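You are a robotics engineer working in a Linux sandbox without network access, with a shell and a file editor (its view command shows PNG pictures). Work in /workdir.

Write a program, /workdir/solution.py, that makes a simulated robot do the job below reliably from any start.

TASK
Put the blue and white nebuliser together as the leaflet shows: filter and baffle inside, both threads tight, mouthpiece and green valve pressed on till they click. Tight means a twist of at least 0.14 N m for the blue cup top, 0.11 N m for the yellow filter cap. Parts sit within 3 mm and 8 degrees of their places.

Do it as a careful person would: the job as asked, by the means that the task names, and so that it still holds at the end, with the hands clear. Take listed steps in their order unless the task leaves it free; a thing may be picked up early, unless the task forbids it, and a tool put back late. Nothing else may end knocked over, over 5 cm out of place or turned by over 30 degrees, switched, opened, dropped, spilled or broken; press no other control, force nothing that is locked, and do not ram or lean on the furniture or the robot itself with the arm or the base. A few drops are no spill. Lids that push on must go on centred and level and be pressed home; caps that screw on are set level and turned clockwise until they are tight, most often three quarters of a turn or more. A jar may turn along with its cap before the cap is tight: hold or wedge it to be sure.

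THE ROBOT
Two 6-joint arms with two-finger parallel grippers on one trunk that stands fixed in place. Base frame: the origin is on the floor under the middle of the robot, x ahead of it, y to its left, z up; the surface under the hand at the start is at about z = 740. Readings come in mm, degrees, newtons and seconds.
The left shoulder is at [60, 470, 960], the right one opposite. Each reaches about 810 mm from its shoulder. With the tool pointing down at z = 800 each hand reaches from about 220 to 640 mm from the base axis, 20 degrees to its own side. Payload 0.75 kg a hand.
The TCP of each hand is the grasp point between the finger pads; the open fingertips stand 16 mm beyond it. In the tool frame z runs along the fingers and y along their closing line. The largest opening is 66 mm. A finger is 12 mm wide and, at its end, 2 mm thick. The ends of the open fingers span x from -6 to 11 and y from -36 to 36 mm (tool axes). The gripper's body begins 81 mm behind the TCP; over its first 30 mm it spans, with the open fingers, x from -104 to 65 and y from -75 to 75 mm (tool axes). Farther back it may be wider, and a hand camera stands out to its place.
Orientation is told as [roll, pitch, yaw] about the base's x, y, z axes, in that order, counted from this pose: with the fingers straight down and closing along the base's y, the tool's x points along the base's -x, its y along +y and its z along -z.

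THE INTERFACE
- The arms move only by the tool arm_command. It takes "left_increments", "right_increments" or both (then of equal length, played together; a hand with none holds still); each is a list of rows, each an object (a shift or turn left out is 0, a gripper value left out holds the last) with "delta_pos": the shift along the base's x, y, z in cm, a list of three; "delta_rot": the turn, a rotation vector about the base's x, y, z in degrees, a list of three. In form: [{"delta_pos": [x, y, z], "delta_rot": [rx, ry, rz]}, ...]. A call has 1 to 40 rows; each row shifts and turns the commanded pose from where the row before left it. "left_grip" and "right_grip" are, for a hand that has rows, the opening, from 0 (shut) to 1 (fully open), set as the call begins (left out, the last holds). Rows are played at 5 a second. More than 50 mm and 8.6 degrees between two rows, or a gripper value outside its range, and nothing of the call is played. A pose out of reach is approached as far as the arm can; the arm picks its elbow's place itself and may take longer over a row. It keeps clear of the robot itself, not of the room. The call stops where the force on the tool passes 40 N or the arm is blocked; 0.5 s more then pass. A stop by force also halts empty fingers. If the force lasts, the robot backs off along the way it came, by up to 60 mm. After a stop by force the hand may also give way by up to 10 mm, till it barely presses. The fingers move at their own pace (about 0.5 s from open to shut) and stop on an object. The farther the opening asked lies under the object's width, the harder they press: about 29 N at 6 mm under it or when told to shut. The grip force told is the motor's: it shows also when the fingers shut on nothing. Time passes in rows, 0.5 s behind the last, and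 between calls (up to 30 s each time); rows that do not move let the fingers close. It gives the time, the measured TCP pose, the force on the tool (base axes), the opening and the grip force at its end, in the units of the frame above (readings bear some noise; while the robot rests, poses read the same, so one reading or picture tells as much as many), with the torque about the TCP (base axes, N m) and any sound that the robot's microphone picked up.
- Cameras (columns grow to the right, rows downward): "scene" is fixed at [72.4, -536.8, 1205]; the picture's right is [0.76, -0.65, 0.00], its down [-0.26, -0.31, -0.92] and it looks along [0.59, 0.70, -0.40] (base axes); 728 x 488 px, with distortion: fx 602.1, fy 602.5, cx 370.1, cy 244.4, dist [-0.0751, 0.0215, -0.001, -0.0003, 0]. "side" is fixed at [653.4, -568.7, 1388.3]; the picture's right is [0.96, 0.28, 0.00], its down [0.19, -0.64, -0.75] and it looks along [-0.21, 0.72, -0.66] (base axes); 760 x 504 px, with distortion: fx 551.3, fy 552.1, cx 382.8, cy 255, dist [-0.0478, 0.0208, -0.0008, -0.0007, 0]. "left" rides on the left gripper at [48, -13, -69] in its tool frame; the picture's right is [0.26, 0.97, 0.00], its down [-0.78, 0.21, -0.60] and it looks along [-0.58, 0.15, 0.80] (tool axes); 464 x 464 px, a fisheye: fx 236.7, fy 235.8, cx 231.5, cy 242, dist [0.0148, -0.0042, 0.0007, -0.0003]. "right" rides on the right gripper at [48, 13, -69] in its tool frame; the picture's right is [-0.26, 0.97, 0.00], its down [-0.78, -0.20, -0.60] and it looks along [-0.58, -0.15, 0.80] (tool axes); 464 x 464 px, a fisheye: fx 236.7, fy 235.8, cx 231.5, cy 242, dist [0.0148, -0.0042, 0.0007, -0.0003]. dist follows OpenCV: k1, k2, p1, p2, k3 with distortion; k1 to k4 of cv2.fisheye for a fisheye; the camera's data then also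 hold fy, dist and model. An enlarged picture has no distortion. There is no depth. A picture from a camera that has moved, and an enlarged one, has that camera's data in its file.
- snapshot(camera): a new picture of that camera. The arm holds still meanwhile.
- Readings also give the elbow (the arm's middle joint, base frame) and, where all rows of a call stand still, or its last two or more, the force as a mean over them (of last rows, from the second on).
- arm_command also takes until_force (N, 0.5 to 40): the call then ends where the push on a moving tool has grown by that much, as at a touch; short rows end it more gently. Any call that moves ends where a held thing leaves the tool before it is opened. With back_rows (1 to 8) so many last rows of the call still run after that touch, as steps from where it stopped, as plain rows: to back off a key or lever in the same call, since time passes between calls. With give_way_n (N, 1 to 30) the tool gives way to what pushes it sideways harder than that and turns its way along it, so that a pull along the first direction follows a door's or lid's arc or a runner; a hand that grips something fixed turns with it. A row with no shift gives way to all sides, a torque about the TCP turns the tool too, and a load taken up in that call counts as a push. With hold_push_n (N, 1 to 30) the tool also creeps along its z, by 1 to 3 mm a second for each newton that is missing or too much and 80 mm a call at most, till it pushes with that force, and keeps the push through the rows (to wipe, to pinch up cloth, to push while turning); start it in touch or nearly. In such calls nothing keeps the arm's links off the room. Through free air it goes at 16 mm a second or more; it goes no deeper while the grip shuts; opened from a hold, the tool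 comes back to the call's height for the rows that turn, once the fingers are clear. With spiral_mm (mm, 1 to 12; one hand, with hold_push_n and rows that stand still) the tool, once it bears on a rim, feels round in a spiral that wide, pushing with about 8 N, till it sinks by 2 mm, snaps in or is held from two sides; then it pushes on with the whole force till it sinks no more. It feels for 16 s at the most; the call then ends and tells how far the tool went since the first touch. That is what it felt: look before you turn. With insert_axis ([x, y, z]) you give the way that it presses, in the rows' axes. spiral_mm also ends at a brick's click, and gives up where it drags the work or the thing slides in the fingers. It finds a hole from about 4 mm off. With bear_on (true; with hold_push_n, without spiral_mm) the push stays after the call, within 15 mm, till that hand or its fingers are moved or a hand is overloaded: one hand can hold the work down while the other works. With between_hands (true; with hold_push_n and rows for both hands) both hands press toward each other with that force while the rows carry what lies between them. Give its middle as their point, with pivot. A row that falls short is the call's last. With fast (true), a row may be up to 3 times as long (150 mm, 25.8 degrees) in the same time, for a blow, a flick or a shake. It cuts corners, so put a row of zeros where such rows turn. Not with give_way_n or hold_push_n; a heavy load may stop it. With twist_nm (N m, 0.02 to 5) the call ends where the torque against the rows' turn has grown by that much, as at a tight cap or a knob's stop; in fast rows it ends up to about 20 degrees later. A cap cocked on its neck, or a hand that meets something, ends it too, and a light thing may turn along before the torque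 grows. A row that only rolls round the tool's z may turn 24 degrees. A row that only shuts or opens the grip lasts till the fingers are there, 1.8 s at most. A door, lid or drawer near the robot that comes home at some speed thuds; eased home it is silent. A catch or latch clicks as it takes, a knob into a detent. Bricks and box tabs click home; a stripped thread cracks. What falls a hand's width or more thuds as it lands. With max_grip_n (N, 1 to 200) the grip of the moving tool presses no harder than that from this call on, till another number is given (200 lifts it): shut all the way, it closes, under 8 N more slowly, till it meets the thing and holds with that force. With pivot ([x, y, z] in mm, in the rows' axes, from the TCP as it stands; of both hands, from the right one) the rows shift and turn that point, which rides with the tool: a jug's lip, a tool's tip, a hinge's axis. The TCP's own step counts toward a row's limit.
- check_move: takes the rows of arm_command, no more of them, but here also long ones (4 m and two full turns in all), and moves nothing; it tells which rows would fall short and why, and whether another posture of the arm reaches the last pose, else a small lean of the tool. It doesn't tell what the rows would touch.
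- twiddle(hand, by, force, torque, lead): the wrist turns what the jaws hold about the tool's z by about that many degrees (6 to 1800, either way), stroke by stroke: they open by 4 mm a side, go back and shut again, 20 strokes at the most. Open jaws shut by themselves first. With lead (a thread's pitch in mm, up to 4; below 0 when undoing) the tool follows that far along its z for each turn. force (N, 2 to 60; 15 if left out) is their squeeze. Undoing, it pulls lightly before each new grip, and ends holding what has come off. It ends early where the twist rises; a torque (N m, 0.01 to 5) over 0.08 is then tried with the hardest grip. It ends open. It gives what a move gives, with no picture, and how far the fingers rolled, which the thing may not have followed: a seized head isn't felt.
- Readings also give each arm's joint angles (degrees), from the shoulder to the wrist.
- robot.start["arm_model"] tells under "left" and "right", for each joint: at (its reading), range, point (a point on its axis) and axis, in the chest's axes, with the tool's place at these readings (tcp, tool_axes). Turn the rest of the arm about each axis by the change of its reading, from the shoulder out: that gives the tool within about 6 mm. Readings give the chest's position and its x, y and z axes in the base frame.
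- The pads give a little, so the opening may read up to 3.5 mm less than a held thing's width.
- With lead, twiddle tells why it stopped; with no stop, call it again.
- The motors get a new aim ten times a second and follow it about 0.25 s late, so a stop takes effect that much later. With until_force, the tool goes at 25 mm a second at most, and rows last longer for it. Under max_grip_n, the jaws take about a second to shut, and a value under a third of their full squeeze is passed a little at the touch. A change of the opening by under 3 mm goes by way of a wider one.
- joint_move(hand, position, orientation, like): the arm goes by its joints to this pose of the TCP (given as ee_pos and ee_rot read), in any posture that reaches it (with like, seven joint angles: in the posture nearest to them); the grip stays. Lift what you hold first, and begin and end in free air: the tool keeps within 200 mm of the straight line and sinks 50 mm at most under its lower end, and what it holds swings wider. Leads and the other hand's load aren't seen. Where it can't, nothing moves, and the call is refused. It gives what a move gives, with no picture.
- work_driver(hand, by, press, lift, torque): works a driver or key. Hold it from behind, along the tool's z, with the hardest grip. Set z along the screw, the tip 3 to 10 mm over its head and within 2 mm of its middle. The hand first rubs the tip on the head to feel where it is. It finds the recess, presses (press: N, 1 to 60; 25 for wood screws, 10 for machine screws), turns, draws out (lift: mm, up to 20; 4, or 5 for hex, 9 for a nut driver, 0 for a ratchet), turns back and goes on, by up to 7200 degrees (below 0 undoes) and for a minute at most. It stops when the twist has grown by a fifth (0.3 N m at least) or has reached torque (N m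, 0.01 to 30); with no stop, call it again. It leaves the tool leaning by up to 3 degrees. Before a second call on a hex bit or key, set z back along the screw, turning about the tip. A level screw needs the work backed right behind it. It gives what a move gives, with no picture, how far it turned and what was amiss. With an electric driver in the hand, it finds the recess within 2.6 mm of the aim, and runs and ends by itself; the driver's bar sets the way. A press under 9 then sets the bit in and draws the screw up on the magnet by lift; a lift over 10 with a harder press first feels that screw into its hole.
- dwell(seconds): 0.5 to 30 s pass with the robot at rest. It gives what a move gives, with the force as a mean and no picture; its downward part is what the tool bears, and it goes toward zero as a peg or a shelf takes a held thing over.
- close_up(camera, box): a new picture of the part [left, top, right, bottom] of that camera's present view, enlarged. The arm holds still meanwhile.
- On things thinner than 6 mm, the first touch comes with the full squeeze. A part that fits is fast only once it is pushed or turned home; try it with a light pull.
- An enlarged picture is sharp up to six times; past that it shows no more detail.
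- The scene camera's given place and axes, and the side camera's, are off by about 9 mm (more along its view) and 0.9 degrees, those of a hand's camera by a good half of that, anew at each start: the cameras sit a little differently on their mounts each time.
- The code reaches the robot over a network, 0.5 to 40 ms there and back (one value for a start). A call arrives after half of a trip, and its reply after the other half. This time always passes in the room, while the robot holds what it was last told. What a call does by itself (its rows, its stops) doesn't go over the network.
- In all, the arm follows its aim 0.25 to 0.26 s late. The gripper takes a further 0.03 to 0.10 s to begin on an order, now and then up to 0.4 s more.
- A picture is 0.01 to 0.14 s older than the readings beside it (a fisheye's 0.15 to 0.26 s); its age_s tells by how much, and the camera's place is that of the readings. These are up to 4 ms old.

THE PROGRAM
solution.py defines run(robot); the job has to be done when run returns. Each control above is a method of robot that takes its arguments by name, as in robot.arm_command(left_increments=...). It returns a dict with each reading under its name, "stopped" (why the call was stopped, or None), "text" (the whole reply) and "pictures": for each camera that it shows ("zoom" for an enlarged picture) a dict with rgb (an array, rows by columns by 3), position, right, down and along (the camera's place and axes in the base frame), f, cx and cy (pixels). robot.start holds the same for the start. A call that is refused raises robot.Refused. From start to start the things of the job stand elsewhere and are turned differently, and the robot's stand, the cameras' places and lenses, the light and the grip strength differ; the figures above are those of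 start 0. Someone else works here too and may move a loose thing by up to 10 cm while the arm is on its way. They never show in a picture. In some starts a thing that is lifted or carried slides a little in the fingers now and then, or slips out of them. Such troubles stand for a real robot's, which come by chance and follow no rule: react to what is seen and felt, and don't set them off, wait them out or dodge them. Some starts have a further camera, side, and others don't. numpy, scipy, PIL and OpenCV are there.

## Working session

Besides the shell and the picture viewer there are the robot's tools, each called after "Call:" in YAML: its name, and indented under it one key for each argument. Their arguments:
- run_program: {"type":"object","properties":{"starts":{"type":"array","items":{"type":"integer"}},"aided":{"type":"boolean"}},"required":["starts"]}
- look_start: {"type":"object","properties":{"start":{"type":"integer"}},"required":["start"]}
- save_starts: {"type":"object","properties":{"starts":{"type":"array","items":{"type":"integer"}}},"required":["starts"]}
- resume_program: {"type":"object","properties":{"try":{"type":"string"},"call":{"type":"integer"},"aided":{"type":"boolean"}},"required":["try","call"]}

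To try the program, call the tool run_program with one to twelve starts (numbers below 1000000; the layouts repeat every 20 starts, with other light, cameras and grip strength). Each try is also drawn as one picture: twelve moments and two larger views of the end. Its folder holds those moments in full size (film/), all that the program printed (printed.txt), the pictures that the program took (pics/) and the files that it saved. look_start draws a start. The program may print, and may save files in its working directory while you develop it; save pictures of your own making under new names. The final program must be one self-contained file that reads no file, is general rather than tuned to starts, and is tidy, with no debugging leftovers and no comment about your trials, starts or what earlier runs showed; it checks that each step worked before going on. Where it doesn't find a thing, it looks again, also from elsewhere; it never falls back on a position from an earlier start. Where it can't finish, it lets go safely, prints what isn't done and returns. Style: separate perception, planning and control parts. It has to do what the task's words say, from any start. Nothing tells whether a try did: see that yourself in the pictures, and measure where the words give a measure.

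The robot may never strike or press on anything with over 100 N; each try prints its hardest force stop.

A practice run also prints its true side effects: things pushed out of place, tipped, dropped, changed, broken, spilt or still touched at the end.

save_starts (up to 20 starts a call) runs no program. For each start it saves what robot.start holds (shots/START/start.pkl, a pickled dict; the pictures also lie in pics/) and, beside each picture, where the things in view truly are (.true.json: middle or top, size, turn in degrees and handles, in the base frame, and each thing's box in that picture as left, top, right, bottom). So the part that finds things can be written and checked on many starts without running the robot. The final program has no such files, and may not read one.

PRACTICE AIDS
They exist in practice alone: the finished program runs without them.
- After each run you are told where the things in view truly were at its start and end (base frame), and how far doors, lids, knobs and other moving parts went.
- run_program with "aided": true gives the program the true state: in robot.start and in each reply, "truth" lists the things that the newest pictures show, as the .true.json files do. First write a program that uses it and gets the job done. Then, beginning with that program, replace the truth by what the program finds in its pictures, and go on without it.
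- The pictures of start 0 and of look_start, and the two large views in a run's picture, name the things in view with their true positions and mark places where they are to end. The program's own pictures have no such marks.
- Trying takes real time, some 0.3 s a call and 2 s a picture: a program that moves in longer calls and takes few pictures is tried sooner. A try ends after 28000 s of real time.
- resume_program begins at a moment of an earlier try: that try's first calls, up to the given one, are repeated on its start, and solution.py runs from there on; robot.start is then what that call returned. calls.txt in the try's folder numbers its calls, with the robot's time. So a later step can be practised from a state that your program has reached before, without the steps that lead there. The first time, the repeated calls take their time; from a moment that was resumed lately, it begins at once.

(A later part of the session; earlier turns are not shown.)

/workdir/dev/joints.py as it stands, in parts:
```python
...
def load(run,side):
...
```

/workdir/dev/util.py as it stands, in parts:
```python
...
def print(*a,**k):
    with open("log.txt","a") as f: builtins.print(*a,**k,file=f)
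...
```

```bash
cd /workdir && grep -v '^  #' runs/026_start7/log.txt | grep -v 'sink lag' | grep -E 'LOOK|CHECK|compressor|sunk|side miss|Trace|Trouble' | cut -c1-170 | head -90
```

```text
LOOK #17 right ('compressor',) 1.8s err [ 0.1 -0.1 -0.1 -0.3 -2.  -0.  -0.1 -0.  -0.1  0.  -0.   0.  -0.  -0.  -0. ]
     +compressor sh 0.67 sc 0.89 [539.3 -14.6 740. ] yaw -97.6  TRUE [531. -11. 740.] yaw -97.0 tilt 0
LOOK #20 right ('compressor',) 0.1s err [-0.   0.2 -0.4 -0.1 -2.2 -0.4 -0.1 -0.1  0.2  0.2  0.   0.2 -0.1  0.  -0. ]
     +compressor sh 0.81 sc 0.89 [540.3 -11.6 740. ] yaw -97.7  TRUE [531. -11. 740.] yaw -97.0 tilt 0
LOOK #23 right ('compressor',) 0.1s err [ 0.   0.2 -0.4 -0.1 -2.4 -0.3 -0.1 -0.1 -0.1 -0.   0.1  0.2 -0.1 -0.1 -0. ]
     +compressor sh 0.70 sc 0.85 [541.3 -10.9 740. ] yaw -98.0  TRUE [531. -11. 740.] yaw -97.0 tilt 0
LOOK #33 right ('compressor',) 0.1s err [-0.2  0.3 -0.5 -0.2 -2.4 -0.2 -0.1 -0.1  0.2 -0.  -0.  -0.1  0.1 -0.   0. ]
     +compressor sh 0.83 sc 0.92 [305.3 -32.5 740. ] yaw -101.6  TRUE [294. -33. 740.] yaw -101.0 tilt 0
CHECKPOINT fetched 33
LOOK #36 right ('filter', 'cap') 1.3s err [-0.2  0.3 -0.5 -0.2 -2.4 -0.1 -0.  -0.1  0.2 -0.  -0.  -0.  -0.  -0.  -0. ]
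LOOK #39 right ('filter',) 0.1s err [-0.2  0.3 -0.5 -0.2 -2.3 -0.1 -0.  -0.1  0.2 -0.   0.   0.  -0.   0.   0. ]
LOOK #42 right ('filter',) 0.1s err [-0.2  0.3 -0.5 -0.2 -2.3 -0.1 -0.1 -0.1  0.3  0.1 -0.   0.  -0.   0.  -0. ]
LOOK #50 right () 0.2s err [-0.2  0.3 -0.5 -0.2 -2.3 -0.1 -0.1 -0.1  0.3 -0.   0.  -0.  -0.  -0.  -0. ]
LOOK #55 right ('compressor',) 0.2s err [-0.3  0.4 -0.6 -0.2 -2.3 -0.1 -0.1 -0.   0.7 -0.   0.1 -0.1 -0.   0.   0. ]
     +compressor sh 0.48 sc 0.93 [305.9 -33.1 740. ] yaw -101.6  TRUE [294. -33. 740.] yaw -101.0 tilt 0
LOOK #58 right ('compressor',) 0.2s err [-0.3  0.4 -0.6 -0.1 -2.3 -0.2 -0.1  0.   0.8  0.1  0.  -0.  -0.   0.  -0. ]
     +compressor sh 0.41 sc 0.94 [305.8 -33.2 740. ] yaw -101.7  TRUE [294. -33. 740.] yaw -101.0 tilt 0
       sunk filter [-0.9  0.2 61.8] tilt [ 0.1 -0.2] ([293.0, -83.0, 814.0], [802.0, 826.0], -102.0, 1)
LOOK #75 right () 0.1s err [-0.3  0.4 -0.6 -0.2 -2.3 -0.1 -0.1 -0.   0.7  0.1 -0.2  0.1  0.   0.   0. ]
     +compressor sh 0.51 sc 0.93 [305.8 -33.1 740. ] yaw -101.6  TRUE [294. -33. 740.] yaw -101.0 tilt 0
     +filter     sh 1.00 sc 0.85 [303.5 -83.4 802. ] yaw -11.9 in compressor [49.7  7.9 62. ] tilt [-0.7 -0.3] TRUE [293. -83. 802.] yaw -102.0 tilt 0
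CHECKPOINT filter 75
LOOK #78 right ('cap',) 0.2s err [-0.2  0.4 -0.6 -0.2 -2.3 -0.2 -0.1 -0.1  0.8  0.1 -0.1  0.1  0.   0.  -0. ]
LOOK #81 right ('cap',) 0.1s err [-0.2  0.4 -0.6 -0.2 -2.3 -0.2 -0.1 -0.1  0.8 -0.1  0.   0.1 -0.  -0.   0. ]
LOOK #94 right () 0.2s err [-0.2  0.4 -0.6 -0.2 -2.3 -0.2 -0.1 -0.1  0.8 -0.   0.  -0.   0.   0.  -0. ]
LOOK #99 right ('compressor',) 0.2s err [-0.2  0.4 -0.6 -0.2 -2.3 -0.2 -0.1 -0.1  0.7 -0.1  0.   0.  -0.  -0.  -0. ]
     +compressor sh 0.55 sc 0.89 [305.8 -32.7 740. ] yaw -101.6  TRUE [294. -33. 740.] yaw -101.0 tilt 0
     +filter     sh 0.47 sc 0.92 [303.6 -83.  802. ] yaw -11.8 in compressor [49.7  7.9 62. ] tilt [-0.7 -0.4] TRUE [293. -83. 802.] yaw -102.0 tilt 0
LOOK #102 right ('compressor',) 0.2s err [-0.2  0.4 -0.6 -0.2 -2.3 -0.2 -0.1 -0.1  0.7  0.1  0.1 -0.  -0.  -0.  -0. ]
     +compressor sh 0.41 sc 0.87 [306.  -32.7 740. ] yaw -101.6  TRUE [294. -33. 740.] yaw -101.0 tilt 0
       sunk cap [-0.2  0.2 66.3] tilt [-0.3 -0.2] ([292.0, -83.0, 821.0], [807.0, 834.0], -95.0, 0)
LOOK #115 right () 0.2s err [-0.2  0.4 -0.6 -0.2 -2.3 -0.2 -0.1 -0.1  0.7  0.  -0.   0.   0.   0.   0. ]
     +compressor sh 0.54 sc 0.90 [306.  -32.8 740. ] yaw -101.5  TRUE [294. -33. 740.] yaw -101.0 tilt 0
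     +cap        sh 1.00 sc 0.80 [304.2 -83.1 804.9] yaw -4.8 in compressor [49.7  8.3 64.9] tilt [-0.4  0.7] TRUE [292. -83. 807.] yaw -95.0 tilt 0
CHECKPOINT cap 115
LOOK #118 right ('cap',) 0.2s err [-0.2  0.4 -0.7 -0.2 -2.3 -0.2 -0.1 -0.1  0.7  0.   0.1  0.   0.   0.  -0. ]
     +compressor sh 0.41 sc 0.94 [306.  -32.9 740. ] yaw -101.5  TRUE [294. -33. 740.] yaw -101.0 tilt 0
     +cap        sh 1.00 sc 0.84 [304.1 -83.2 804.9] yaw -4.8 in compressor [49.8  8.2 64.9] tilt [-0.6  1. ] TRUE [292. -83. 807.] yaw -95.0 tilt 0
LOOK #125 right () 0.2s err [-0.2  0.4 -0.6 -0.3 -2.3 -0.2 -0.  -0.   0.8 -0.5 -0.  -0.2  0.  -0.  -0.1]
     +compressor sh 0.57 sc 0.93 [305.7 -33.2 740. ] yaw -101.8  TRUE [293. -33. 740.] yaw -101.0 tilt 0
     +cap        sh 1.00 sc 0.82 [303.3 -83.6 800.1] yaw -5.1 in compressor [49.8  8.  60.1] tilt [-0.6  0.5] TRUE [291. -84. 802.] yaw -95.0 tilt 0
CHECKPOINT captight 126
LOOK #129 left ('compressor',) 0.3s err [-1.3 -0.1 -0.1  0.5  1.7  2.   1.2 -0.1  0.7 -0.  -0.  -0.  -0.   0.  -0. ]
     +compressor sh 0.78 sc 0.87 [299.2 -30.2 740. ] yaw -101.1  TRUE [293. -33. 740.] yaw -101.0 tilt 0
     -filter     sh 1.00 sc 0.28 [297.4 -80.5 802. ] yaw -11.4 in compressor [49.7  7.9 62. ] tilt [-0.7 -0.4] TRUE [292. -83. 802.] yaw -102.0 tilt 0
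     +cap        sh 0.74 sc 0.90 [297.3 -80.8 800.8] yaw -4.4 in compressor [50.   7.8 60.8] tilt [-0.2  0.2] TRUE [291. -84. 802.] yaw -95.0 tilt 0
LOOK #132 left ('cup', 'baffle', 'top', 'mouthpiece', 'valve') 5.4s err [-1.4 -0.1 -0.1  0.7  1.8  1.9  1.4 -0.1  0.6 -0.   0.   0.1  0.   0.  -0. ]
LOOK #135 left ('cup',) 0.7s err [-1.  -0.   0.1  1.   1.6  2.8  1.5  1.6  1.5 -0.  -0.1  0.5  0.  -0.   0. ]
LOOK #138 left ('cup',) 0.5s err [-1.  -0.   0.1  1.1  1.5  2.9  1.5  2.   1.1 -0.1 -0.   0.2  0.  -0.1  0. ]
LOOK #147 left () 0.7s err [-1.   0.1  0.   1.2  1.5  2.9  1.4  2.3  1.8  0.5 -0.1  0.1  0.1  0.   0. ]
LOOK #152 left ('compressor',) 0.6s err [-1.   0.1 -0.1  1.2  1.6  3.   1.5  2.2  2.2 -0.3  0.  -0.3 -0.  -0.  -0. ]
     +compressor sh 0.61 sc 0.91 [294.1 -30.7 740. ] yaw -100.3  TRUE [293. -33. 740.] yaw -101.0 tilt 0
     -filter     sh 1.00 sc 0.22 [292.9 -81.  802. ] yaw -10.6 in compressor [49.7  7.9 62. ] tilt [-0.7 -0.4] TRUE [292. -83. 802.] yaw -102.0 tilt 0
     +cap        sh 0.90 sc 0.85 [292.8 -81.4 801.2] yaw -3.7 in compressor [50.2  7.9 61.2] tilt [-0.2  0.1] TRUE [291. -84. 802.] yaw -95.0 tilt 0
LOOK #155 left ('compressor',) 0.6s err [-1.   0.2 -0.1  1.2  1.6  3.   1.5  2.2  2.6 -0.2  0.1 -0.2  0.   0.  -0. ]
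     +compressor sh 0.56 sc 0.88 [293.9 -30.7 740. ] yaw -100.3  TRUE [293. -33. 740.] yaw -101.0 tilt 0
     -filter     sh 1.00 sc 0.25 [292.8 -81.  802. ] yaw -10.6 in compressor [49.7  7.9 62. ] tilt [-0.7 -0.4] TRUE [292. -83. 802.] yaw -102.0 tilt 0
     +cap        sh 0.91 sc 0.86 [292.7 -81.5 801.4] yaw -3.7 in compressor [50.3  7.9 61.4] tilt [-0.2  0. ] TRUE [291. -84. 802.] yaw -95.0 tilt 0
       sunk cup [ 0.7 -0.1 59.5] tilt [-0.3  0.1] ([309.0, 1.0, 830.0], [799.0, 861.0], -78.0, 0)
LOOK #163 left () 0.5s err [-1.   0.2 -0.2  1.2  1.7  3.   1.5  2.3  2.4  0.   0.2 -0.1 -0.1  0.   0. ]
     +compressor sh 0.62 sc 0.89 [293.9 -30.8 740. ] yaw -100.3  TRUE [293. -33. 740.] yaw -101.0 tilt 0
     -filter     sh 1.00 sc 0.19 [292.8 -81.1 802. ] yaw -10.6 in compressor [49.7  7.9 62. ] tilt [-0.7 -0.4] TRUE [292. -83. 802.] yaw -102.0 tilt 0
     +cap        sh 0.90 sc 0.84 [292.8 -81.7 801.3] yaw -3.6 in compressor [50.3  8.  61.3] tilt [-0.3 -0. ] TRUE [291. -84. 802.] yaw -95.0 tilt 0
     -cup        sh 1.00 sc 0.23 [308.6   5.2 799.5] yaw 11.3 in compressor [-38.    8.   59.5] tilt [0. 0.] TRUE [308.   2. 786.] yaw -79.0 tilt 0
CHECKPOINT cup 163
LOOK #166 left ('baffle',) 0.6s err [-1.   0.2 -0.2  1.3  1.7  2.9  1.5  2.1  2.6  0.1 -0.1  0.2  0.1  0.   0. ]
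LOOK #169 left ('baffle',) 0.6s err [-1.   0.2 -0.2  1.3  1.8  2.9  1.5  2.1  2.6 -0.1 -0.   0.3  0.1 -0.   0. ]
LOOK #176 left () 0.7s err [-1.   0.2 -0.2  1.3  1.8  2.9  1.5  2.2  2.6  0.2  0.1  0.3  0.1  0.  -0. ]
LOOK #181 left ('compressor',) 0.5s err [-1.   0.2 -0.3  1.3  1.9  2.9  1.5  2.1  2.4  0.   0.  -0.5 -0.1 -0.   0. ]
     +compressor sh 0.54 sc 0.93 [294.5 -30.7 740. ] yaw -100.6  TRUE [293. -33. 740.] yaw -101.0 tilt 0
     -filter     sh 1.00 sc 0.26 [293.1 -81.  802. ] yaw -10.8 in compressor [49.7  7.9 62. ] tilt [-0.7 -0.4] TRUE [292. -83. 802.] yaw -102.0 tilt 0
     +cap        sh 0.91 sc 0.86 [293.1 -81.6 801.3] yaw -3.9 in compressor [50.3  8.  61.3] tilt [-0.3 -0.1] TRUE [291. -84. 802.] yaw -95.0 tilt 0
     +cup        sh 0.83 sc 0.41 [309.6   5.  799.7] yaw 11.0 in compressor [-37.9   8.3  59.7] tilt [0.4 0.1] TRUE [308.   2. 786.] yaw -79.0 tilt 0
LOOK #184 left ('compressor',) 0.5s err [-1.   0.2 -0.3  1.2  1.9  2.8  1.5  2.1  2.5 -0.  -0.  -0.3 -0.  -0.   0. ]
     +compressor sh 0.55 sc 0.89 [294.5 -30.7 740. ] yaw -100.6  TRUE [293. -33. 740.] yaw -101.0 tilt 0
     -filter     sh 1.00 sc 0.22 [293.1 -81.  802. ] yaw -10.9 in compressor [49.7  7.9 62. ] tilt [-0.7 -0.4] TRUE [292. -83. 802.] yaw -102.0 tilt 0
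     +cap        sh 0.91 sc 0.85 [293.1 -81.7 801.2] yaw -4.0 in compressor [50.4  8.  61.2] tilt [-0.3 -0.2] TRUE [291. -84. 802.] yaw -95.0 tilt 0
     +cup        sh 0.82 sc 0.39 [309.8   5.  799.8] yaw 11.0 in compressor [-37.9   8.4  59.8] tilt [0.4 0. ] TRUE [308.   2. 786.] yaw -79.0 tilt 0
       sunk baffle [-1.6 -1.2 25. ] tilt [0.3 0.6] ([308.0, 1.0, 850.0], [825.0, 876.0], -70.0, 1)
LOOK #205 left () 0.5s err [-1.   0.2 -0.3  1.2  1.9  2.8  1.5  2.1  2.5 -0.  -0.1 -0.1  0.   0.  -0. ]
     +compressor sh 0.47 sc 0.86 [294.5 -30.6 740. ] yaw -100.6  TRUE [293. -33. 740.] yaw -101.0 tilt 0
     -filter     sh 1.00 sc 0.19 [293.1 -80.9 802. ] yaw -10.9 in compressor [49.7  7.9 62. ] tilt [-0.7 -0.4] TRUE [292. -83. 802.] yaw -102.0 tilt 0
     +cap        sh 0.90 sc 0.87 [293.2 -81.7 801.1] yaw -4.0 in compressor [50.4  8.1 61.1] tilt [-0.4 -0.3] TRUE [291. -84. 802.] yaw -95.0 tilt 0
     +cup        sh 0.95 sc 0.37 [309.8   5.1 799.7] yaw 10.9 in compressor [-37.9   8.4  59.7] tilt [ 0.4 -0.1] TRUE [308.   3. 786.] yaw -78.0 tilt 0
CHECKPOINT baffle 205
LOOK #208 left ('top',) 0.5s err [-1.1  0.1 -0.2  1.2  1.9  2.7  1.5  1.9  2.2  0.1  0.1  0.3  0.   0.1  0. ]
LOOK #211 left ('top',) 0.5s err [-1.1  0.1 -0.3  1.2  2.1  2.7  1.5  1.8  1.3 -0.  -0.1  0.6  0.  -0.   0. ]
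LOOK #219 left () 0.6s err [-1.1  0.1 -0.2  1.2  2.1  2.7  1.5  1.8  1.3  0.1 -0.1  0.   0.   0.   0. ]
LOOK #224 left ('compressor',) 0.4s err [-1.1  0.  -0.2  1.2  2.1  2.7  1.5  1.7  1.3 -0.1  0.  -0.4  0.   0.  -0. ]
     +compressor sh 0.43 sc 0.87 [294.4 -30.  740. ] yaw -100.8  TRUE [293. -33. 740.] yaw -101.0 tilt 0
```

View /workdir/runs/026_start7/film.png

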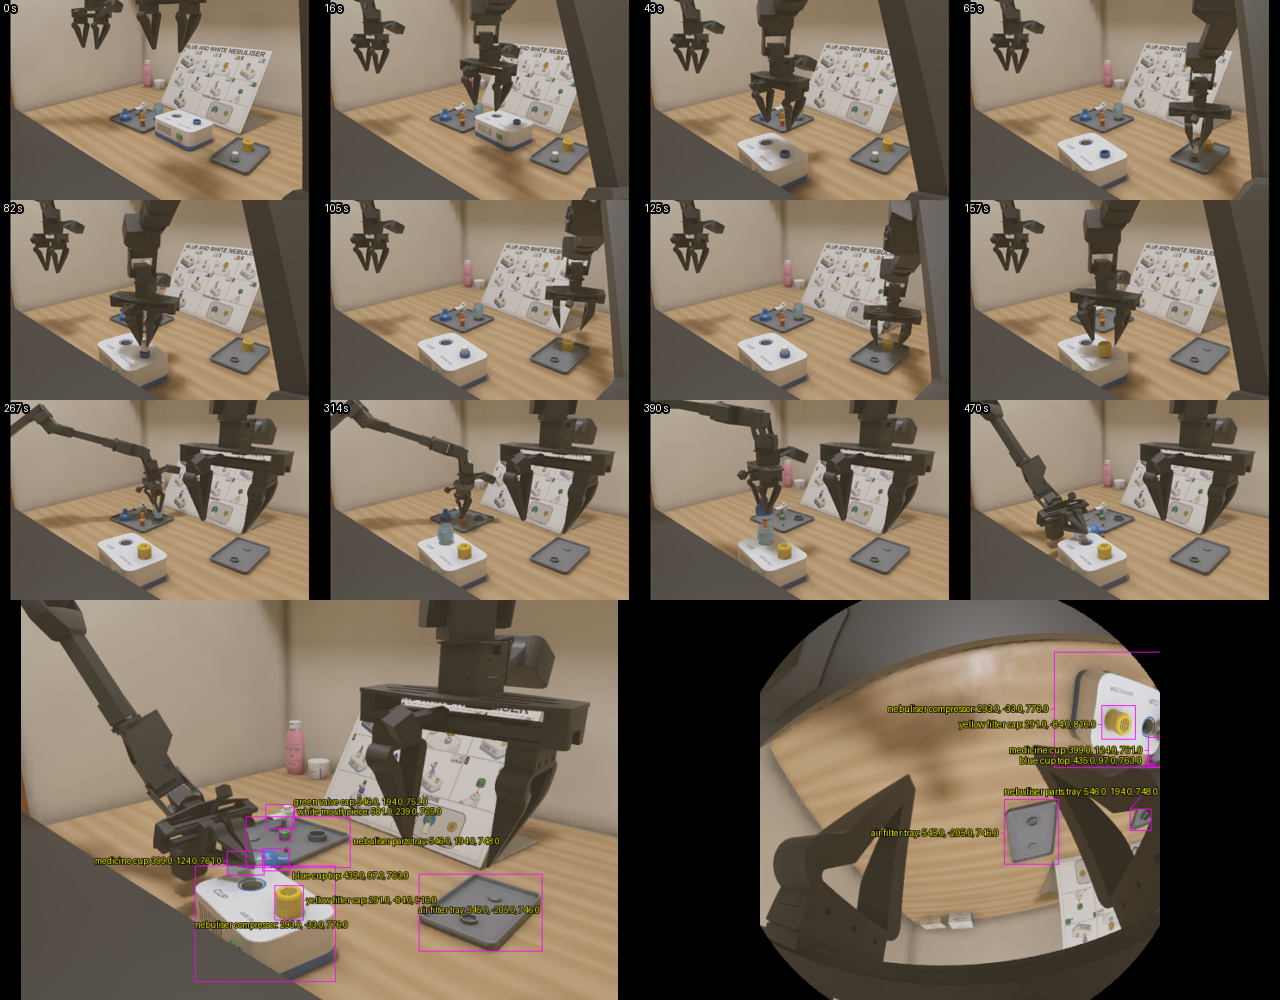

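```bash
cd /workdir && awk '/#150 /,/#163 /' runs/026_start7/log.txt | grep -v '^     [+-]' | cut -c1-190; echo ....; awk '/#225 /,0' runs/026_start7/log.txt | grep -v -E '^     [+-](comp|filt|cap|mouth|valve)' | cut -c1-230
```

```text
  #150 286.6 l 12 [302.6, -3.5, 875.7] [0.3, -15.4, -24.4] F [-0.4, 1.8, -0.4] T [-0.07, 0.05, 0.04] w 39.7 32.8  
  #151 287.3 l 1 [302.6, -3.5, 875.7] [0.3, -15.4, -24.4] F [-2.0, 2.5, 0.4] T [-0.06, 0.05, -0.02] w 39.7 32.9  
LOOK #152 left ('compressor',) 0.6s err [-1.   0.1 -0.1  1.2  1.6  3.   1.5  2.2  2.2 -0.3  0.  -0.3 -0.  -0.  -0. ]
  #153 289.5 l 5 [300.6, -4.8, 860.4] [-0.2, -15.1, -24.6] F [0.1, 0.2, 0.6] T [0.12, -0.02, 0.01] w 39.7 32.3  
  #154 290.3 l 1 [300.8, -5.0, 859.6] [-0.2, -15.1, -24.6] F [1.0, -0.9, 1.1] T [0.11, 0.02, 0.03] w 39.7 33.0  
LOOK #155 left ('compressor',) 0.6s err [-1.   0.2 -0.1  1.2  1.6  3.   1.5  2.2  2.6 -0.2  0.1 -0.2  0.   0.  -0. ]
  #156 292.9 l 7 [301.8, -3.7, 853.6] [-0.3, -14.9, -24.4] F [0.8, 0.5, 1.1] T [0.05, 0.01, 0.02] w 39.7 32.8  
         settle miss [-0.  -0.3 -0.5] turn [ 0.2 -0.3 -0.2]
        cup [-0.3 -0.  65. ] tilt [-0.2  0.3] ([309.0, 2.0, 836.0], [804.0, 867.0], -78.0, 0)
  #157 293.9 l 2 [301.1, -4.7, 849.9] [-0.4, -15.0, -24.5] F [0.4, 0.2, 2.0] T [0.09, 0.08, 0.0] w 39.7 32.7  
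         sink lag 0.3 [-0.6 -1.  -3.7 -0.1 -0.1 -0.1]
  #158 294.8 l 2 [301.3, -4.7, 848.1] [-0.3, -15.1, -24.5] F [-1.2, 1.1, 6.0] T [0.18, 0.09, -0.01] w 39.7 32.6  
         sink lag 2.5 [-0.4 -1.  -5.5 -0.1 -0.2 -0.1]
       sunk cup [ 0.7 -0.1 59.5] tilt [-0.3  0.1] ([309.0, 1.0, 830.0], [799.0, 861.0], -78.0, 0)
  #159 295.6 l 1 [301.3, -4.6, 848.1] [-0.3, -15.1, -24.6] F [-1.1, 1.2, 1.7] T [-0.02, 0.01, 0.0] w 39.7 33.1  
  #160 296.5 l 1 [301.3, -4.7, 848.3] [-0.3, -15.1, -24.6] F [-0.3, 0.0, -1.0] T [-0.02, -0.03, -0.01] w 56.7 0.0 {'left_grip': 0.86} 
  #161 299.3 l 11 [300.3, -5.3, 899.2] [-0.4, -15.0, -25.0] F [0.4, -1.0, -2.2] T [-0.08, -0.02, 0.0] w 56.7 0.0  
  #162 300.0 l 1 [300.3, -5.4, 899.6] [-0.5, -15.0, -25.0] F [-0.4, -0.8, -2.1] T [-0.04, -0.03, -0.04] w 56.7 0.0  
LOOK #163 left () 0.5s err [-1.   0.2 -0.2  1.2  1.7  3.   1.5  2.3  2.4  0.   0.2 -0.1 -0.1  0.   0. ]
....
  #225 386.4 l 5 [308.4, -6.6, 903.5] [0.0, -2.9, -24.0] F [0.7, -0.2, 1.3] T [0.11, 0.08, -0.01] w 43.7 33.3  
  #226 387.2 l 1 [308.4, -6.6, 903.0] [0.0, -2.9, -24.0] F [0.4, 0.3, 0.5] T [0.1, 0.09, -0.01] w 43.7 32.9  
LOOK #227 left ('compressor',) 0.4s err [-1.1  0.  -0.2  1.2  2.1  2.7  1.5  1.7  1.2 -0.  -0.  -0.3  0.  -0.   0. ]
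     +cup        sh 0.45 sc 0.69 [309.7   5.8 800. ] yaw 10.9 in compressor [-37.9   8.4  60. ] tilt [ 0.5 -0. ] TRUE [308.   3. 786.] yaw -78.0 tilt 0
     +top        sh 0.82 sc 0.77 [310.8   4.  884.8] yaw 7.2 in left [ 1.7  0.  20.6] tilt [-0.8  0.4] TRUE [310.   1. 885.] yaw -83.0 tilt 1
  #228 389.6 l 7 [307.3, -4.6, 899.6] [0.3, -3.1, -23.6] F [0.0, -0.2, 0.8] T [0.07, 0.07, 0.03] w 43.7 32.3  
         settle miss [-0.2 -0.9 -1.8] turn [-0.1  0.2 -0.5]
  #229 391.5 l 7 [307.5, -5.3, 898.6] [0.0, -3.1, -23.7] F [0.4, -0.4, 0.7] T [0.12, 0.03, 0.01] w 43.7 33.0  
         settle miss [-0.4 -0.1 -0.8] turn [ 0.2  0.1 -0.4]
  #230 393.5 l 7 [307.7, -5.4, 898.0] [0.1, -3.3, -23.5] F [-0.2, -0.6, 2.3] T [0.05, 0.09, -0.02] w 43.7 32.9  
         settle miss [-0.7 -0.  -0.2] turn [ 0.2  0.3 -0.6]
  #231 395.4 l 7 [307.0, -5.4, 897.2] [0.3, -3.0, -23.6] F [0.0, 0.0, 0.4] T [0.08, 0.03, 0.01] w 43.7 32.6  
         settle miss [ 0.1 -0.1  0.6] turn [-0.1  0.1 -0.5]
        top [-0.1  0.1 78.9] tilt [0.1 0.3] ([309.0, 2.0, 900.0], [879.0, 920.0], -82.0, 1)
  #232 396.4 l 2 [307.5, -5.9, 893.5] [0.3, -3.0, -23.6] F [0.5, -0.1, 0.2] T [0.1, 0.03, 0.03] w 43.7 32.9  
         sink lag 0.1 [ 0.5 -0.5 -3.7  0.  -0.   0. ]
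  #233 397.4 l 2 [307.1, -5.4, 889.8] [0.3, -2.9, -23.6] F [0.6, 0.0, 1.5] T [0.08, -0.02, 0.01] w 43.7 32.9  
         sink lag 0.2 [ 0.1 -0.  -7.4  0.   0.1  0. ]
  #234 398.3 l 2 [306.8, -5.1, 886.0] [0.3, -2.9, -23.6] F [0.9, -0.3, 1.3] T [0.13, 0.04, -0.01] w 43.7 33.4  
         sink lag 0.1 [ -0.2   0.3 -11.2   0.    0.1   0. ]
  #235 399.2 l 2 [307.1, -5.4, 882.7] [0.3, -2.9, -23.6] F [0.6, -0.6, 1.0] T [0.09, 0.05, -0.01] w 43.7 32.8  
         sink lag 0.6 [  0.2  -0.  -14.5   0.    0.1   0. ]
  #236 400.2 l 2 [307.0, -5.9, 878.6] [0.3, -2.9, -23.6] F [0.3, -0.1, 1.3] T [0.13, 0.04, 0.03] w 43.7 33.3  
         sink lag 0.3 [  0.1  -0.5 -18.6   0.    0.1   0.1]
  #237 401.1 l 2 [307.1, -5.4, 875.4] [0.2, -2.9, -23.6] F [0.4, 0.5, 1.2] T [0.07, -0.01, 0.0] w 43.7 32.9  
         sink lag 0.9 [  0.2  -0.  -21.8  -0.    0.1   0.1]
  #238 402.1 l 2 [307.0, -5.4, 870.6] [0.4, -2.8, -23.8] F [0.5, -0.3, 1.5] T [0.07, 0.07, 0.01] w 43.7 32.6  
         sink lag -0.1 [  0.1  -0.  -26.6   0.2   0.1  -0.1]
       sunk top [-0.1 -0.1 52.4] tilt [0.2 0.1] ([309.0, 2.0, 873.0], [853.0, 893.0], -82.0, 0)
  #239 402.8 l 1 [306.9, -5.3, 870.6] [0.4, -2.8, -23.9] F [0.5, 0.1, 1.4] T [0.05, -0.04, 0.0] w 43.7 32.9  
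  #240 444.4 l twiddle [309.1, -7.2, 876.6] [1.1, -3.4, -41.4] F [-0.8, 0.0, -0.2] T [-0.08, -0.01, -0.06] w 23.9 14.1 {'hand': 'left', 'by': 720, 'lead': 2.0, 'torque': 0.25} ['fingers rolled: 370.0', 'strokes: 3', 'stopped: the 
  #241 447.6 l 13 [307.1, -5.7, 933.3] [1.5, -2.7, -41.3] F [0.3, -1.4, -2.7] T [-0.07, -0.11, -0.01] w 23.6 32.0  
  #242 448.4 l joint_move [307.5, -6.1, 934.6] [1.4, -2.9, -41.2] F [0.0, 1.5, -1.3] T [-0.03, 0.02, -0.03] w 23.6 31.7 {'hand': 'left', 'position': [308.5739778959134, -10.306235840814631, 952.5765937208839], 'orientation': [0.70
  #243 449.1 l 1 [308.0, -7.2, 937.8] [1.3, -3.1, -41.2] F [-1.4, 3.0, -2.0] T [-0.09, 0.02, -0.01] w 23.6 32.0  
LOOK #244 left () 0.4s err [-1.1  0.  -0.2  1.2  2.1  2.7  1.5  1.6  1.3 -0.1 -0.  -0.2 -0.  -0.   0. ]
     -top        sh 1.00 sc 0.12 [309.8   5.4 852. ] yaw -10.2 in cup [ 0. -0. 52.] tilt [-0. -0.] TRUE [308.   3. 903.] yaw -93.0 tilt 1
CHECKPOINT top 244
  #245 451.7 l 8 [312.6, 99.5, 976.9] [1.4, -4.0, -41.2] F [3.3, -4.4, -0.8] T [0.06, 0.11, 0.0] w 23.6 31.4  
  #246 458.7 l 32 [300.4, 137.3, 903.7] [-6.9, 66.8, 81.6] F [-1.5, 0.5, 1.4] T [0.05, -0.01, 0.06] w 65.7 0.0 {'left_grip': 1.0} ['heard: thud']
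  #247 461.1 l 9 [300.0, 89.3, 848.9] [-8.6, 67.0, 79.7] F [-1.9, 1.6, 1.4] T [0.11, -0.04, 0.03] w 65.7 0.1  
  #248 461.8 l 1 [300.2, 89.2, 849.0] [-8.3, 67.1, 80.1] F [-0.4, 0.9, 0.5] T [0.07, 0.0, -0.02] w 65.7 0.0  
LOOK #249 left () 0.4s err [-1.  -0.  -0.3  1.2  2.2  2.7  1.5  1.6  0.3 -0.1  0.1  0.1 -0.1  0.1 -0.1]
     -cup        sh 0.28 sc 0.00 [309.9   5.9 800. ] yaw 10.8 in compressor [-37.9   8.4  60. ] tilt [ 0.5 -0.1] TRUE [399. 124. 733.] yaw 51.0 tilt 87
     -top        sh 1.00 sc 0.05 [309.8   5.5 852. ] yaw -10.1 in cup [ 0.  0. 52.] tilt [-0. -0.] TRUE [435.  97. 734.] yaw 61.0 tilt 87
  #250 464.0 l 6 [300.4, 48.6, 831.9] [-6.6, 66.5, 82.0] F [-2.0, 2.6, 1.4] T [-0.07, 0.03, -0.06] w 65.7 0.0  
  #251 464.8 l 1 [300.5, 48.5, 831.9] [-6.7, 66.6, 82.0] F [-0.7, 1.6, 2.0] T [-0.1, 0.02, -0.05] w 65.7 0.1  
LOOK #252 left () 0.4s err [-1.  -0.  -0.4  1.1  2.3  2.8  1.4  1.7 -0.1 -0.   0.2  0.1 -0.1  0.1 -0. ]
     -cup        sh 0.28 sc 0.00 [310.    5.8 800. ] yaw 10.9 in compressor [-37.9   8.4  60. ] tilt [ 0.5 -0.1] TRUE [399. 124. 733.] yaw 51.0 tilt 87
     -top        sh 1.00 sc 0.08 [309.8   5.4 852. ] yaw -10.0 in cup [-0.  0. 52.] tilt [-0. -0.] TRUE [435.  97. 734.] yaw 61.0 tilt 87
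  #253 467.6 l 9 [298.9, 14.2, 822.0] [-7.3, 66.8, 81.2] F [-1.2, 2.2, 1.8] T [-0.09, 0.0, -0.07] w 65.7 0.1  
side miss [ 0.6  0.8  0.1 -0.1 -0.2 -0.1]
  #254 468.4 l 1 [299.1, 14.3, 821.4] [-7.2, 66.8, 81.3] F [-1.0, 1.9, 2.1] T [0.05, -0.01, 0.03] w 65.7 0.0  
LOOK #255 left () 0.3s err [-1.  -0.1 -0.4  1.1  2.4  2.8  1.4  1.7 -0.7  0.2 -0.1  0.2 -0.   0.1 -0. ]
     -cup        sh 0.27 sc 0.00 [310.    5.9 800. ] yaw 10.9 in compressor [-37.9   8.4  60. ] tilt [ 0.5 -0.1] TRUE [399. 124. 733.] yaw 51.0 tilt 87
     -top        sh 1.00 sc 0.11 [309.8   5.5 852. ] yaw -10.0 in cup [-0.  0. 52.] tilt [-0. -0.] TRUE [435.  97. 734.] yaw 61.0 tilt 87
side miss [ 0.1  1.3  0.1  0.1 -0.2 -0.1]
  #256 470.3 l 1 [298.9, 14.0, 821.0] [-6.9, 66.8, 81.5] F [-2.7, 1.1, 1.5] T [0.08, -0.03, 0.04] w 0.0 24.8 {'left_grip': 0.0} 
CHECKPOINT held 256
```

```bash
cd /workdir && python3 - <<'EOF'
import pickle
L=pickle.load(open('runs/026_start7/log.pkl','rb'))
for n,k,r in L:
    if n=='twiddle': print(k); print([l for l in r['text'].split('\n') if not l.startswith(('left_','right_','chest','truth'))]); print([x for x in r if not x.startswith(('left_','right_'))], r['stopped'], r['right_gripper_width'])
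n,k,r=L[246]; print([x for x in r if not x.startswith(('left_','right_'))], r.get('heard'))
EOF
awk '/#56 /,/#75 /' runs/026_start7/log.txt | grep -v '^     [+-]' | cut -c1-150; awk '/#185 /,/#205 /' runs/026_start7/log.txt | grep -v '^     [+-]' | cut -c1-150 | tail -22
```

```text
{'hand': 'right', 'by': 900, 'lead': 2.0, 'torque': 0.25}
['t: 236.5', 'fingers rolled: 766.0', 'strokes: 8', 'stopped: the twist at the wrist rose to the torque asked for']
['stopped', 'text', 't', 'chest position', 'chest axes', 'fingers rolled', 'strokes', 'truth', 'pictures'] the twist at the wrist rose to the torque asked for 66.0
{'hand': 'left', 'by': 720, 'lead': 2.0, 'torque': 0.25}
['t: 444.4', 'fingers rolled: 370.0', 'strokes: 3', 'stopped: the grip shut on nothing']
['stopped', 'text', 't', 'chest position', 'chest axes', 'fingers rolled', 'strokes', 'truth', 'pictures'] the grip shut on nothing 66.0
['stopped', 'text', 't', "left joints allow a turn about the tool's z of", 'chest position', 'chest axes', 'heard', 'truth', 'pictures'] thud
  #56 74.9 r 6 [296.7, -90.4, 847.6] [-2.1, 1.6, 20.0] F [0.0, 0.8, 0.7] T [-0.12, 0.05, 0.03] w 14.6 32.7  
  #57 75.7 r 1 [296.7, -90.5, 847.4] [-2.1, 1.6, 20.0] F [-0.3, 0.7, 0.8] T [-0.04, 0.06, 0.02] w 14.6 33.3  
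LOOK #58 right ('compressor',) 0.2s err [-0.3  0.4 -0.6 -0.1 -2.3 -0.2 -0.1  0.   0.8  0.1  0.  -0.  -0.   0.  -0. ]
  #59 77.8 r 7 [296.4, -90.9, 844.4] [-1.7, 1.2, 19.6] F [0.8, 0.6, 0.9] T [-0.12, 0.06, -0.04] w 14.6 33.3  
         settle miss [ 0.8 -0.2  0.1] turn [-0.   0.   0.4]
  #60 79.8 r 7 [296.4, -91.7, 843.1] [-1.9, 1.3, 19.4] F [0.0, -0.3, 0.3] T [-0.05, 0.09, -0.04] w 14.6 33.1  
         settle miss [0.8 0.7 1.4] turn [ 0.2 -0.   0.6]
  #61 81.7 r 7 [297.6, -91.4, 845.0] [-1.6, 1.2, 19.2] F [-0.3, 0.5, 0.1] T [-0.08, -0.01, -0.02] w 14.6 33.0  
         settle miss [-0.5  0.3 -0.5] turn [-0.1 -0.   0.8]
  #62 83.7 r 7 [296.8, -89.5, 844.7] [-1.6, 0.8, 19.1] F [0.0, 1.0, 1.0] T [-0.07, 0.04, 0.0] w 14.6 32.7  
         settle miss [ 0.2 -1.7 -0.3] turn [-0.3  0.3  0.9]
  #63 85.6 r 7 [297.2, -90.5, 844.8] [-1.8, 1.2, 18.9] F [-0.6, 0.9, 1.0] T [-0.06, 0.08, 0.0] w 14.6 33.2  
         settle miss [-0.  -0.6 -0.3] turn [0.1 0.  1.1]
  #64 87.6 r 7 [297.6, -90.8, 845.1] [-1.7, 0.9, 18.6] F [0.7, 1.6, 0.9] T [-0.06, 0.05, -0.02] w 14.6 32.6  
         settle miss [-0.6 -0.4 -0.7] turn [-0.1  0.3  1.4]
  #65 89.5 r 7 [295.9, -92.0, 844.5] [-2.1, 1.5, 18.3] F [-0.5, 0.1, 1.6] T [-0.07, 0.07, -0.02] w 14.6 32.9  
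         settle miss [1.4 1.1 0. ] turn [ 0.4 -0.2  1.7]
  #66 91.5 r 7 [297.6, -90.7, 844.4] [-1.8, 1.1, 18.0] F [0.8, 0.1, 1.1] T [-0.05, 0.09, -0.02] w 14.6 33.1  
         settle miss [-0.5 -0.4  0.1] turn [0.  0.1 2. ]
        filter [-0.5  0.4 75.4] tilt [ 0.  -0.1] ([293.0, -83.0, 828.0], [815.0, 840.0], -102.0, 1)
  #67 92.4 r 2 [297.7, -90.9, 841.3] [-1.8, 1.0, 18.0] F [0.7, 0.5, 2.1] T [-0.12, 0.08, 0.0] w 14.6 33.1  
         sink lag 0.5 [ 0.1 -0.2 -3.1  0.  -0.1  0. ]
  #68 93.4 r 2 [297.6, -90.5, 837.6] [-1.8, 1.1, 18.0] F [0.8, 0.3, 1.6] T [-0.09, 0.1, -0.02] w 14.6 33.2  
         sink lag 0.5 [-0.   0.2 -6.8  0.   0.   0. ]
  #69 94.3 r 2 [297.5, -90.2, 833.9] [-1.9, 1.1, 18.1] F [-0.4, 0.1, 1.6] T [-0.13, 0.06, -0.02] w 14.6 32.8  
         sink lag 0.4 [ -0.1   0.5 -10.6  -0.1  -0.    0.1]
  #70 95.5 r 3 [297.5, -90.3, 830.8] [-1.8, 1.0, 18.0] F [-1.9, -2.5, 8.4] T [-0.13, 0.14, -0.03] w 14.6 33.5  
         sink lag 2.8 [ -0.1   0.4 -13.6   0.   -0.1   0. ]
       sunk filter [-0.9  0.2 61.8] tilt [ 0.1 -0.2] ([293.0, -83.0, 814.0], [802.0, 826.0], -102.0, 1)
  #71 96.2 r 1 [297.4, -90.2, 830.7] [-1.8, 1.0, 18.0] F [-0.7, -0.9, 2.1] T [-0.03, 0.01, 0.01] w 14.6 33.3  
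  #72 97.2 r 1 [297.4, -90.2, 830.8] [-1.8, 1.0, 18.0] F [0.9, 0.7, -0.2] T [-0.03, 0.01, 0.01] w 32.5 0.0 {'right_grip': 0.48} 
  #73 99.3 r 8 [297.0, -91.4, 866.3] [-1.9, 0.8, 18.0] F [0.2, -0.6, -2.2] T [0.13, -0.04, 0.02] w 32.5 0.2  
  #74 100.1 r 1 [297.2, -91.2, 866.6] [-1.8, 0.8, 18.0] F [-0.6, 0.3, -2.7] T [0.07, -0.06, 0.01] w 32.5 0.0  
LOOK #75 right () 0.1s err [-0.3  0.4 -0.6 -0.2 -2.3 -0.1 -0.1 -0.   0.7  0.1 -0.2  0.1  0.   0.   0. ]
  #193 343.9 l 2 [306.2, -5.4, 905.4] [-0.3, -2.2, -23.7] F [0.4, -1.2, 1.2] T [0.07, 0.07, 0.04] w 8.4 32.8  
         sink lag 0.8 [ -1.    0.3 -10.7   0.    0.1   0. ]
  #194 344.8 l 2 [306.3, -5.8, 901.6] [-0.3, -2.3, -23.7] F [1.0, -0.6, 1.9] T [0.07, 0.06, 0.01] w 8.4 33.6  
         sink lag 0.8 [ -0.9  -0.1 -14.5   0.   -0.    0.1]
  #195 345.8 l 2 [306.4, -5.5, 897.7] [-0.3, -2.2, -23.7] F [0.9, 0.2, 1.1] T [0.09, 0.06, 0.02] w 8.4 33.3  
         sink lag 0.7 [ -0.8   0.2 -18.4   0.    0.1   0.1]
  #196 346.7 l 2 [306.8, -6.2, 894.8] [-0.3, -2.3, -23.7] F [0.6, -1.2, 0.7] T [0.09, 0.1, -0.03] w 8.4 32.8  
         sink lag 1.6 [ -0.3  -0.5 -21.3   0.   -0.    0.1]
  #197 347.7 l 2 [307.1, -7.0, 890.2] [-0.3, -2.3, -23.7] F [-0.2, 0.2, 2.2] T [0.06, 0.12, -0.01] w 8.4 32.9  
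         sink lag 0.8 [ -0.   -1.3 -25.9   0.   -0.    0.1]
  #198 348.6 l 2 [306.3, -5.6, 885.2] [-0.2, -2.2, -23.7] F [0.5, -0.9, 0.9] T [0.12, 0.05, 0.03] w 8.4 32.7  
         sink lag -0.3 [ -0.8   0.1 -30.9   0.1   0.    0.1]
  #199 349.6 l 2 [306.5, -6.0, 883.2] [-0.3, -2.3, -23.7] F [0.0, -0.3, 0.7] T [0.08, 0.09, 0.0] w 8.4 32.6  
         sink lag 1.5 [ -0.6  -0.3 -32.9   0.   -0.    0.1]
  #200 350.7 l 3 [305.9, -6.4, 876.5] [-0.5, -2.1, -24.2] F [0.5, -0.3, 1.6] T [0.14, -0.01, 0.03] w 8.4 33.2  
         sink lag 0.5 [ -1.2  -0.7 -39.6  -0.1   0.2  -0.4]
       sunk baffle [-1.6 -1.2 25. ] tilt [0.3 0.6] ([308.0, 1.0, 850.0], [825.0, 876.0], -70.0, 1)
  #201 351.5 l 1 [305.7, -6.4, 876.4] [-0.5, -2.1, -24.2] F [1.1, -1.2, -1.0] T [-0.04, -0.05, -0.02] w 8.4 32.8  
  #202 352.4 l 1 [305.6, -6.4, 876.5] [-0.5, -2.1, -24.2] F [1.0, -1.1, 0.4] T [-0.05, -0.03, -0.02] w 26.4 0.0 {'left_grip': 0.39} 
  #203 354.6 l 8 [304.7, -5.0, 911.4] [-0.3, -1.9, -24.2] F [1.1, -0.7, -0.8] T [-0.1, -0.02, -0.04] w 26.4 0.0  
  #204 355.3 l 1 [304.8, -5.1, 911.8] [-0.3, -1.9, -24.2] F [0.5, -0.9, -1.0] T [-0.03, 0.01, -0.02] w 26.4 0.1  
LOOK #205 left () 0.5s err [-1.   0.2 -0.3  1.2  1.9  2.8  1.5  2.1  2.5 -0.  -0.1 -0.1  0.   0.  -0. ]
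```

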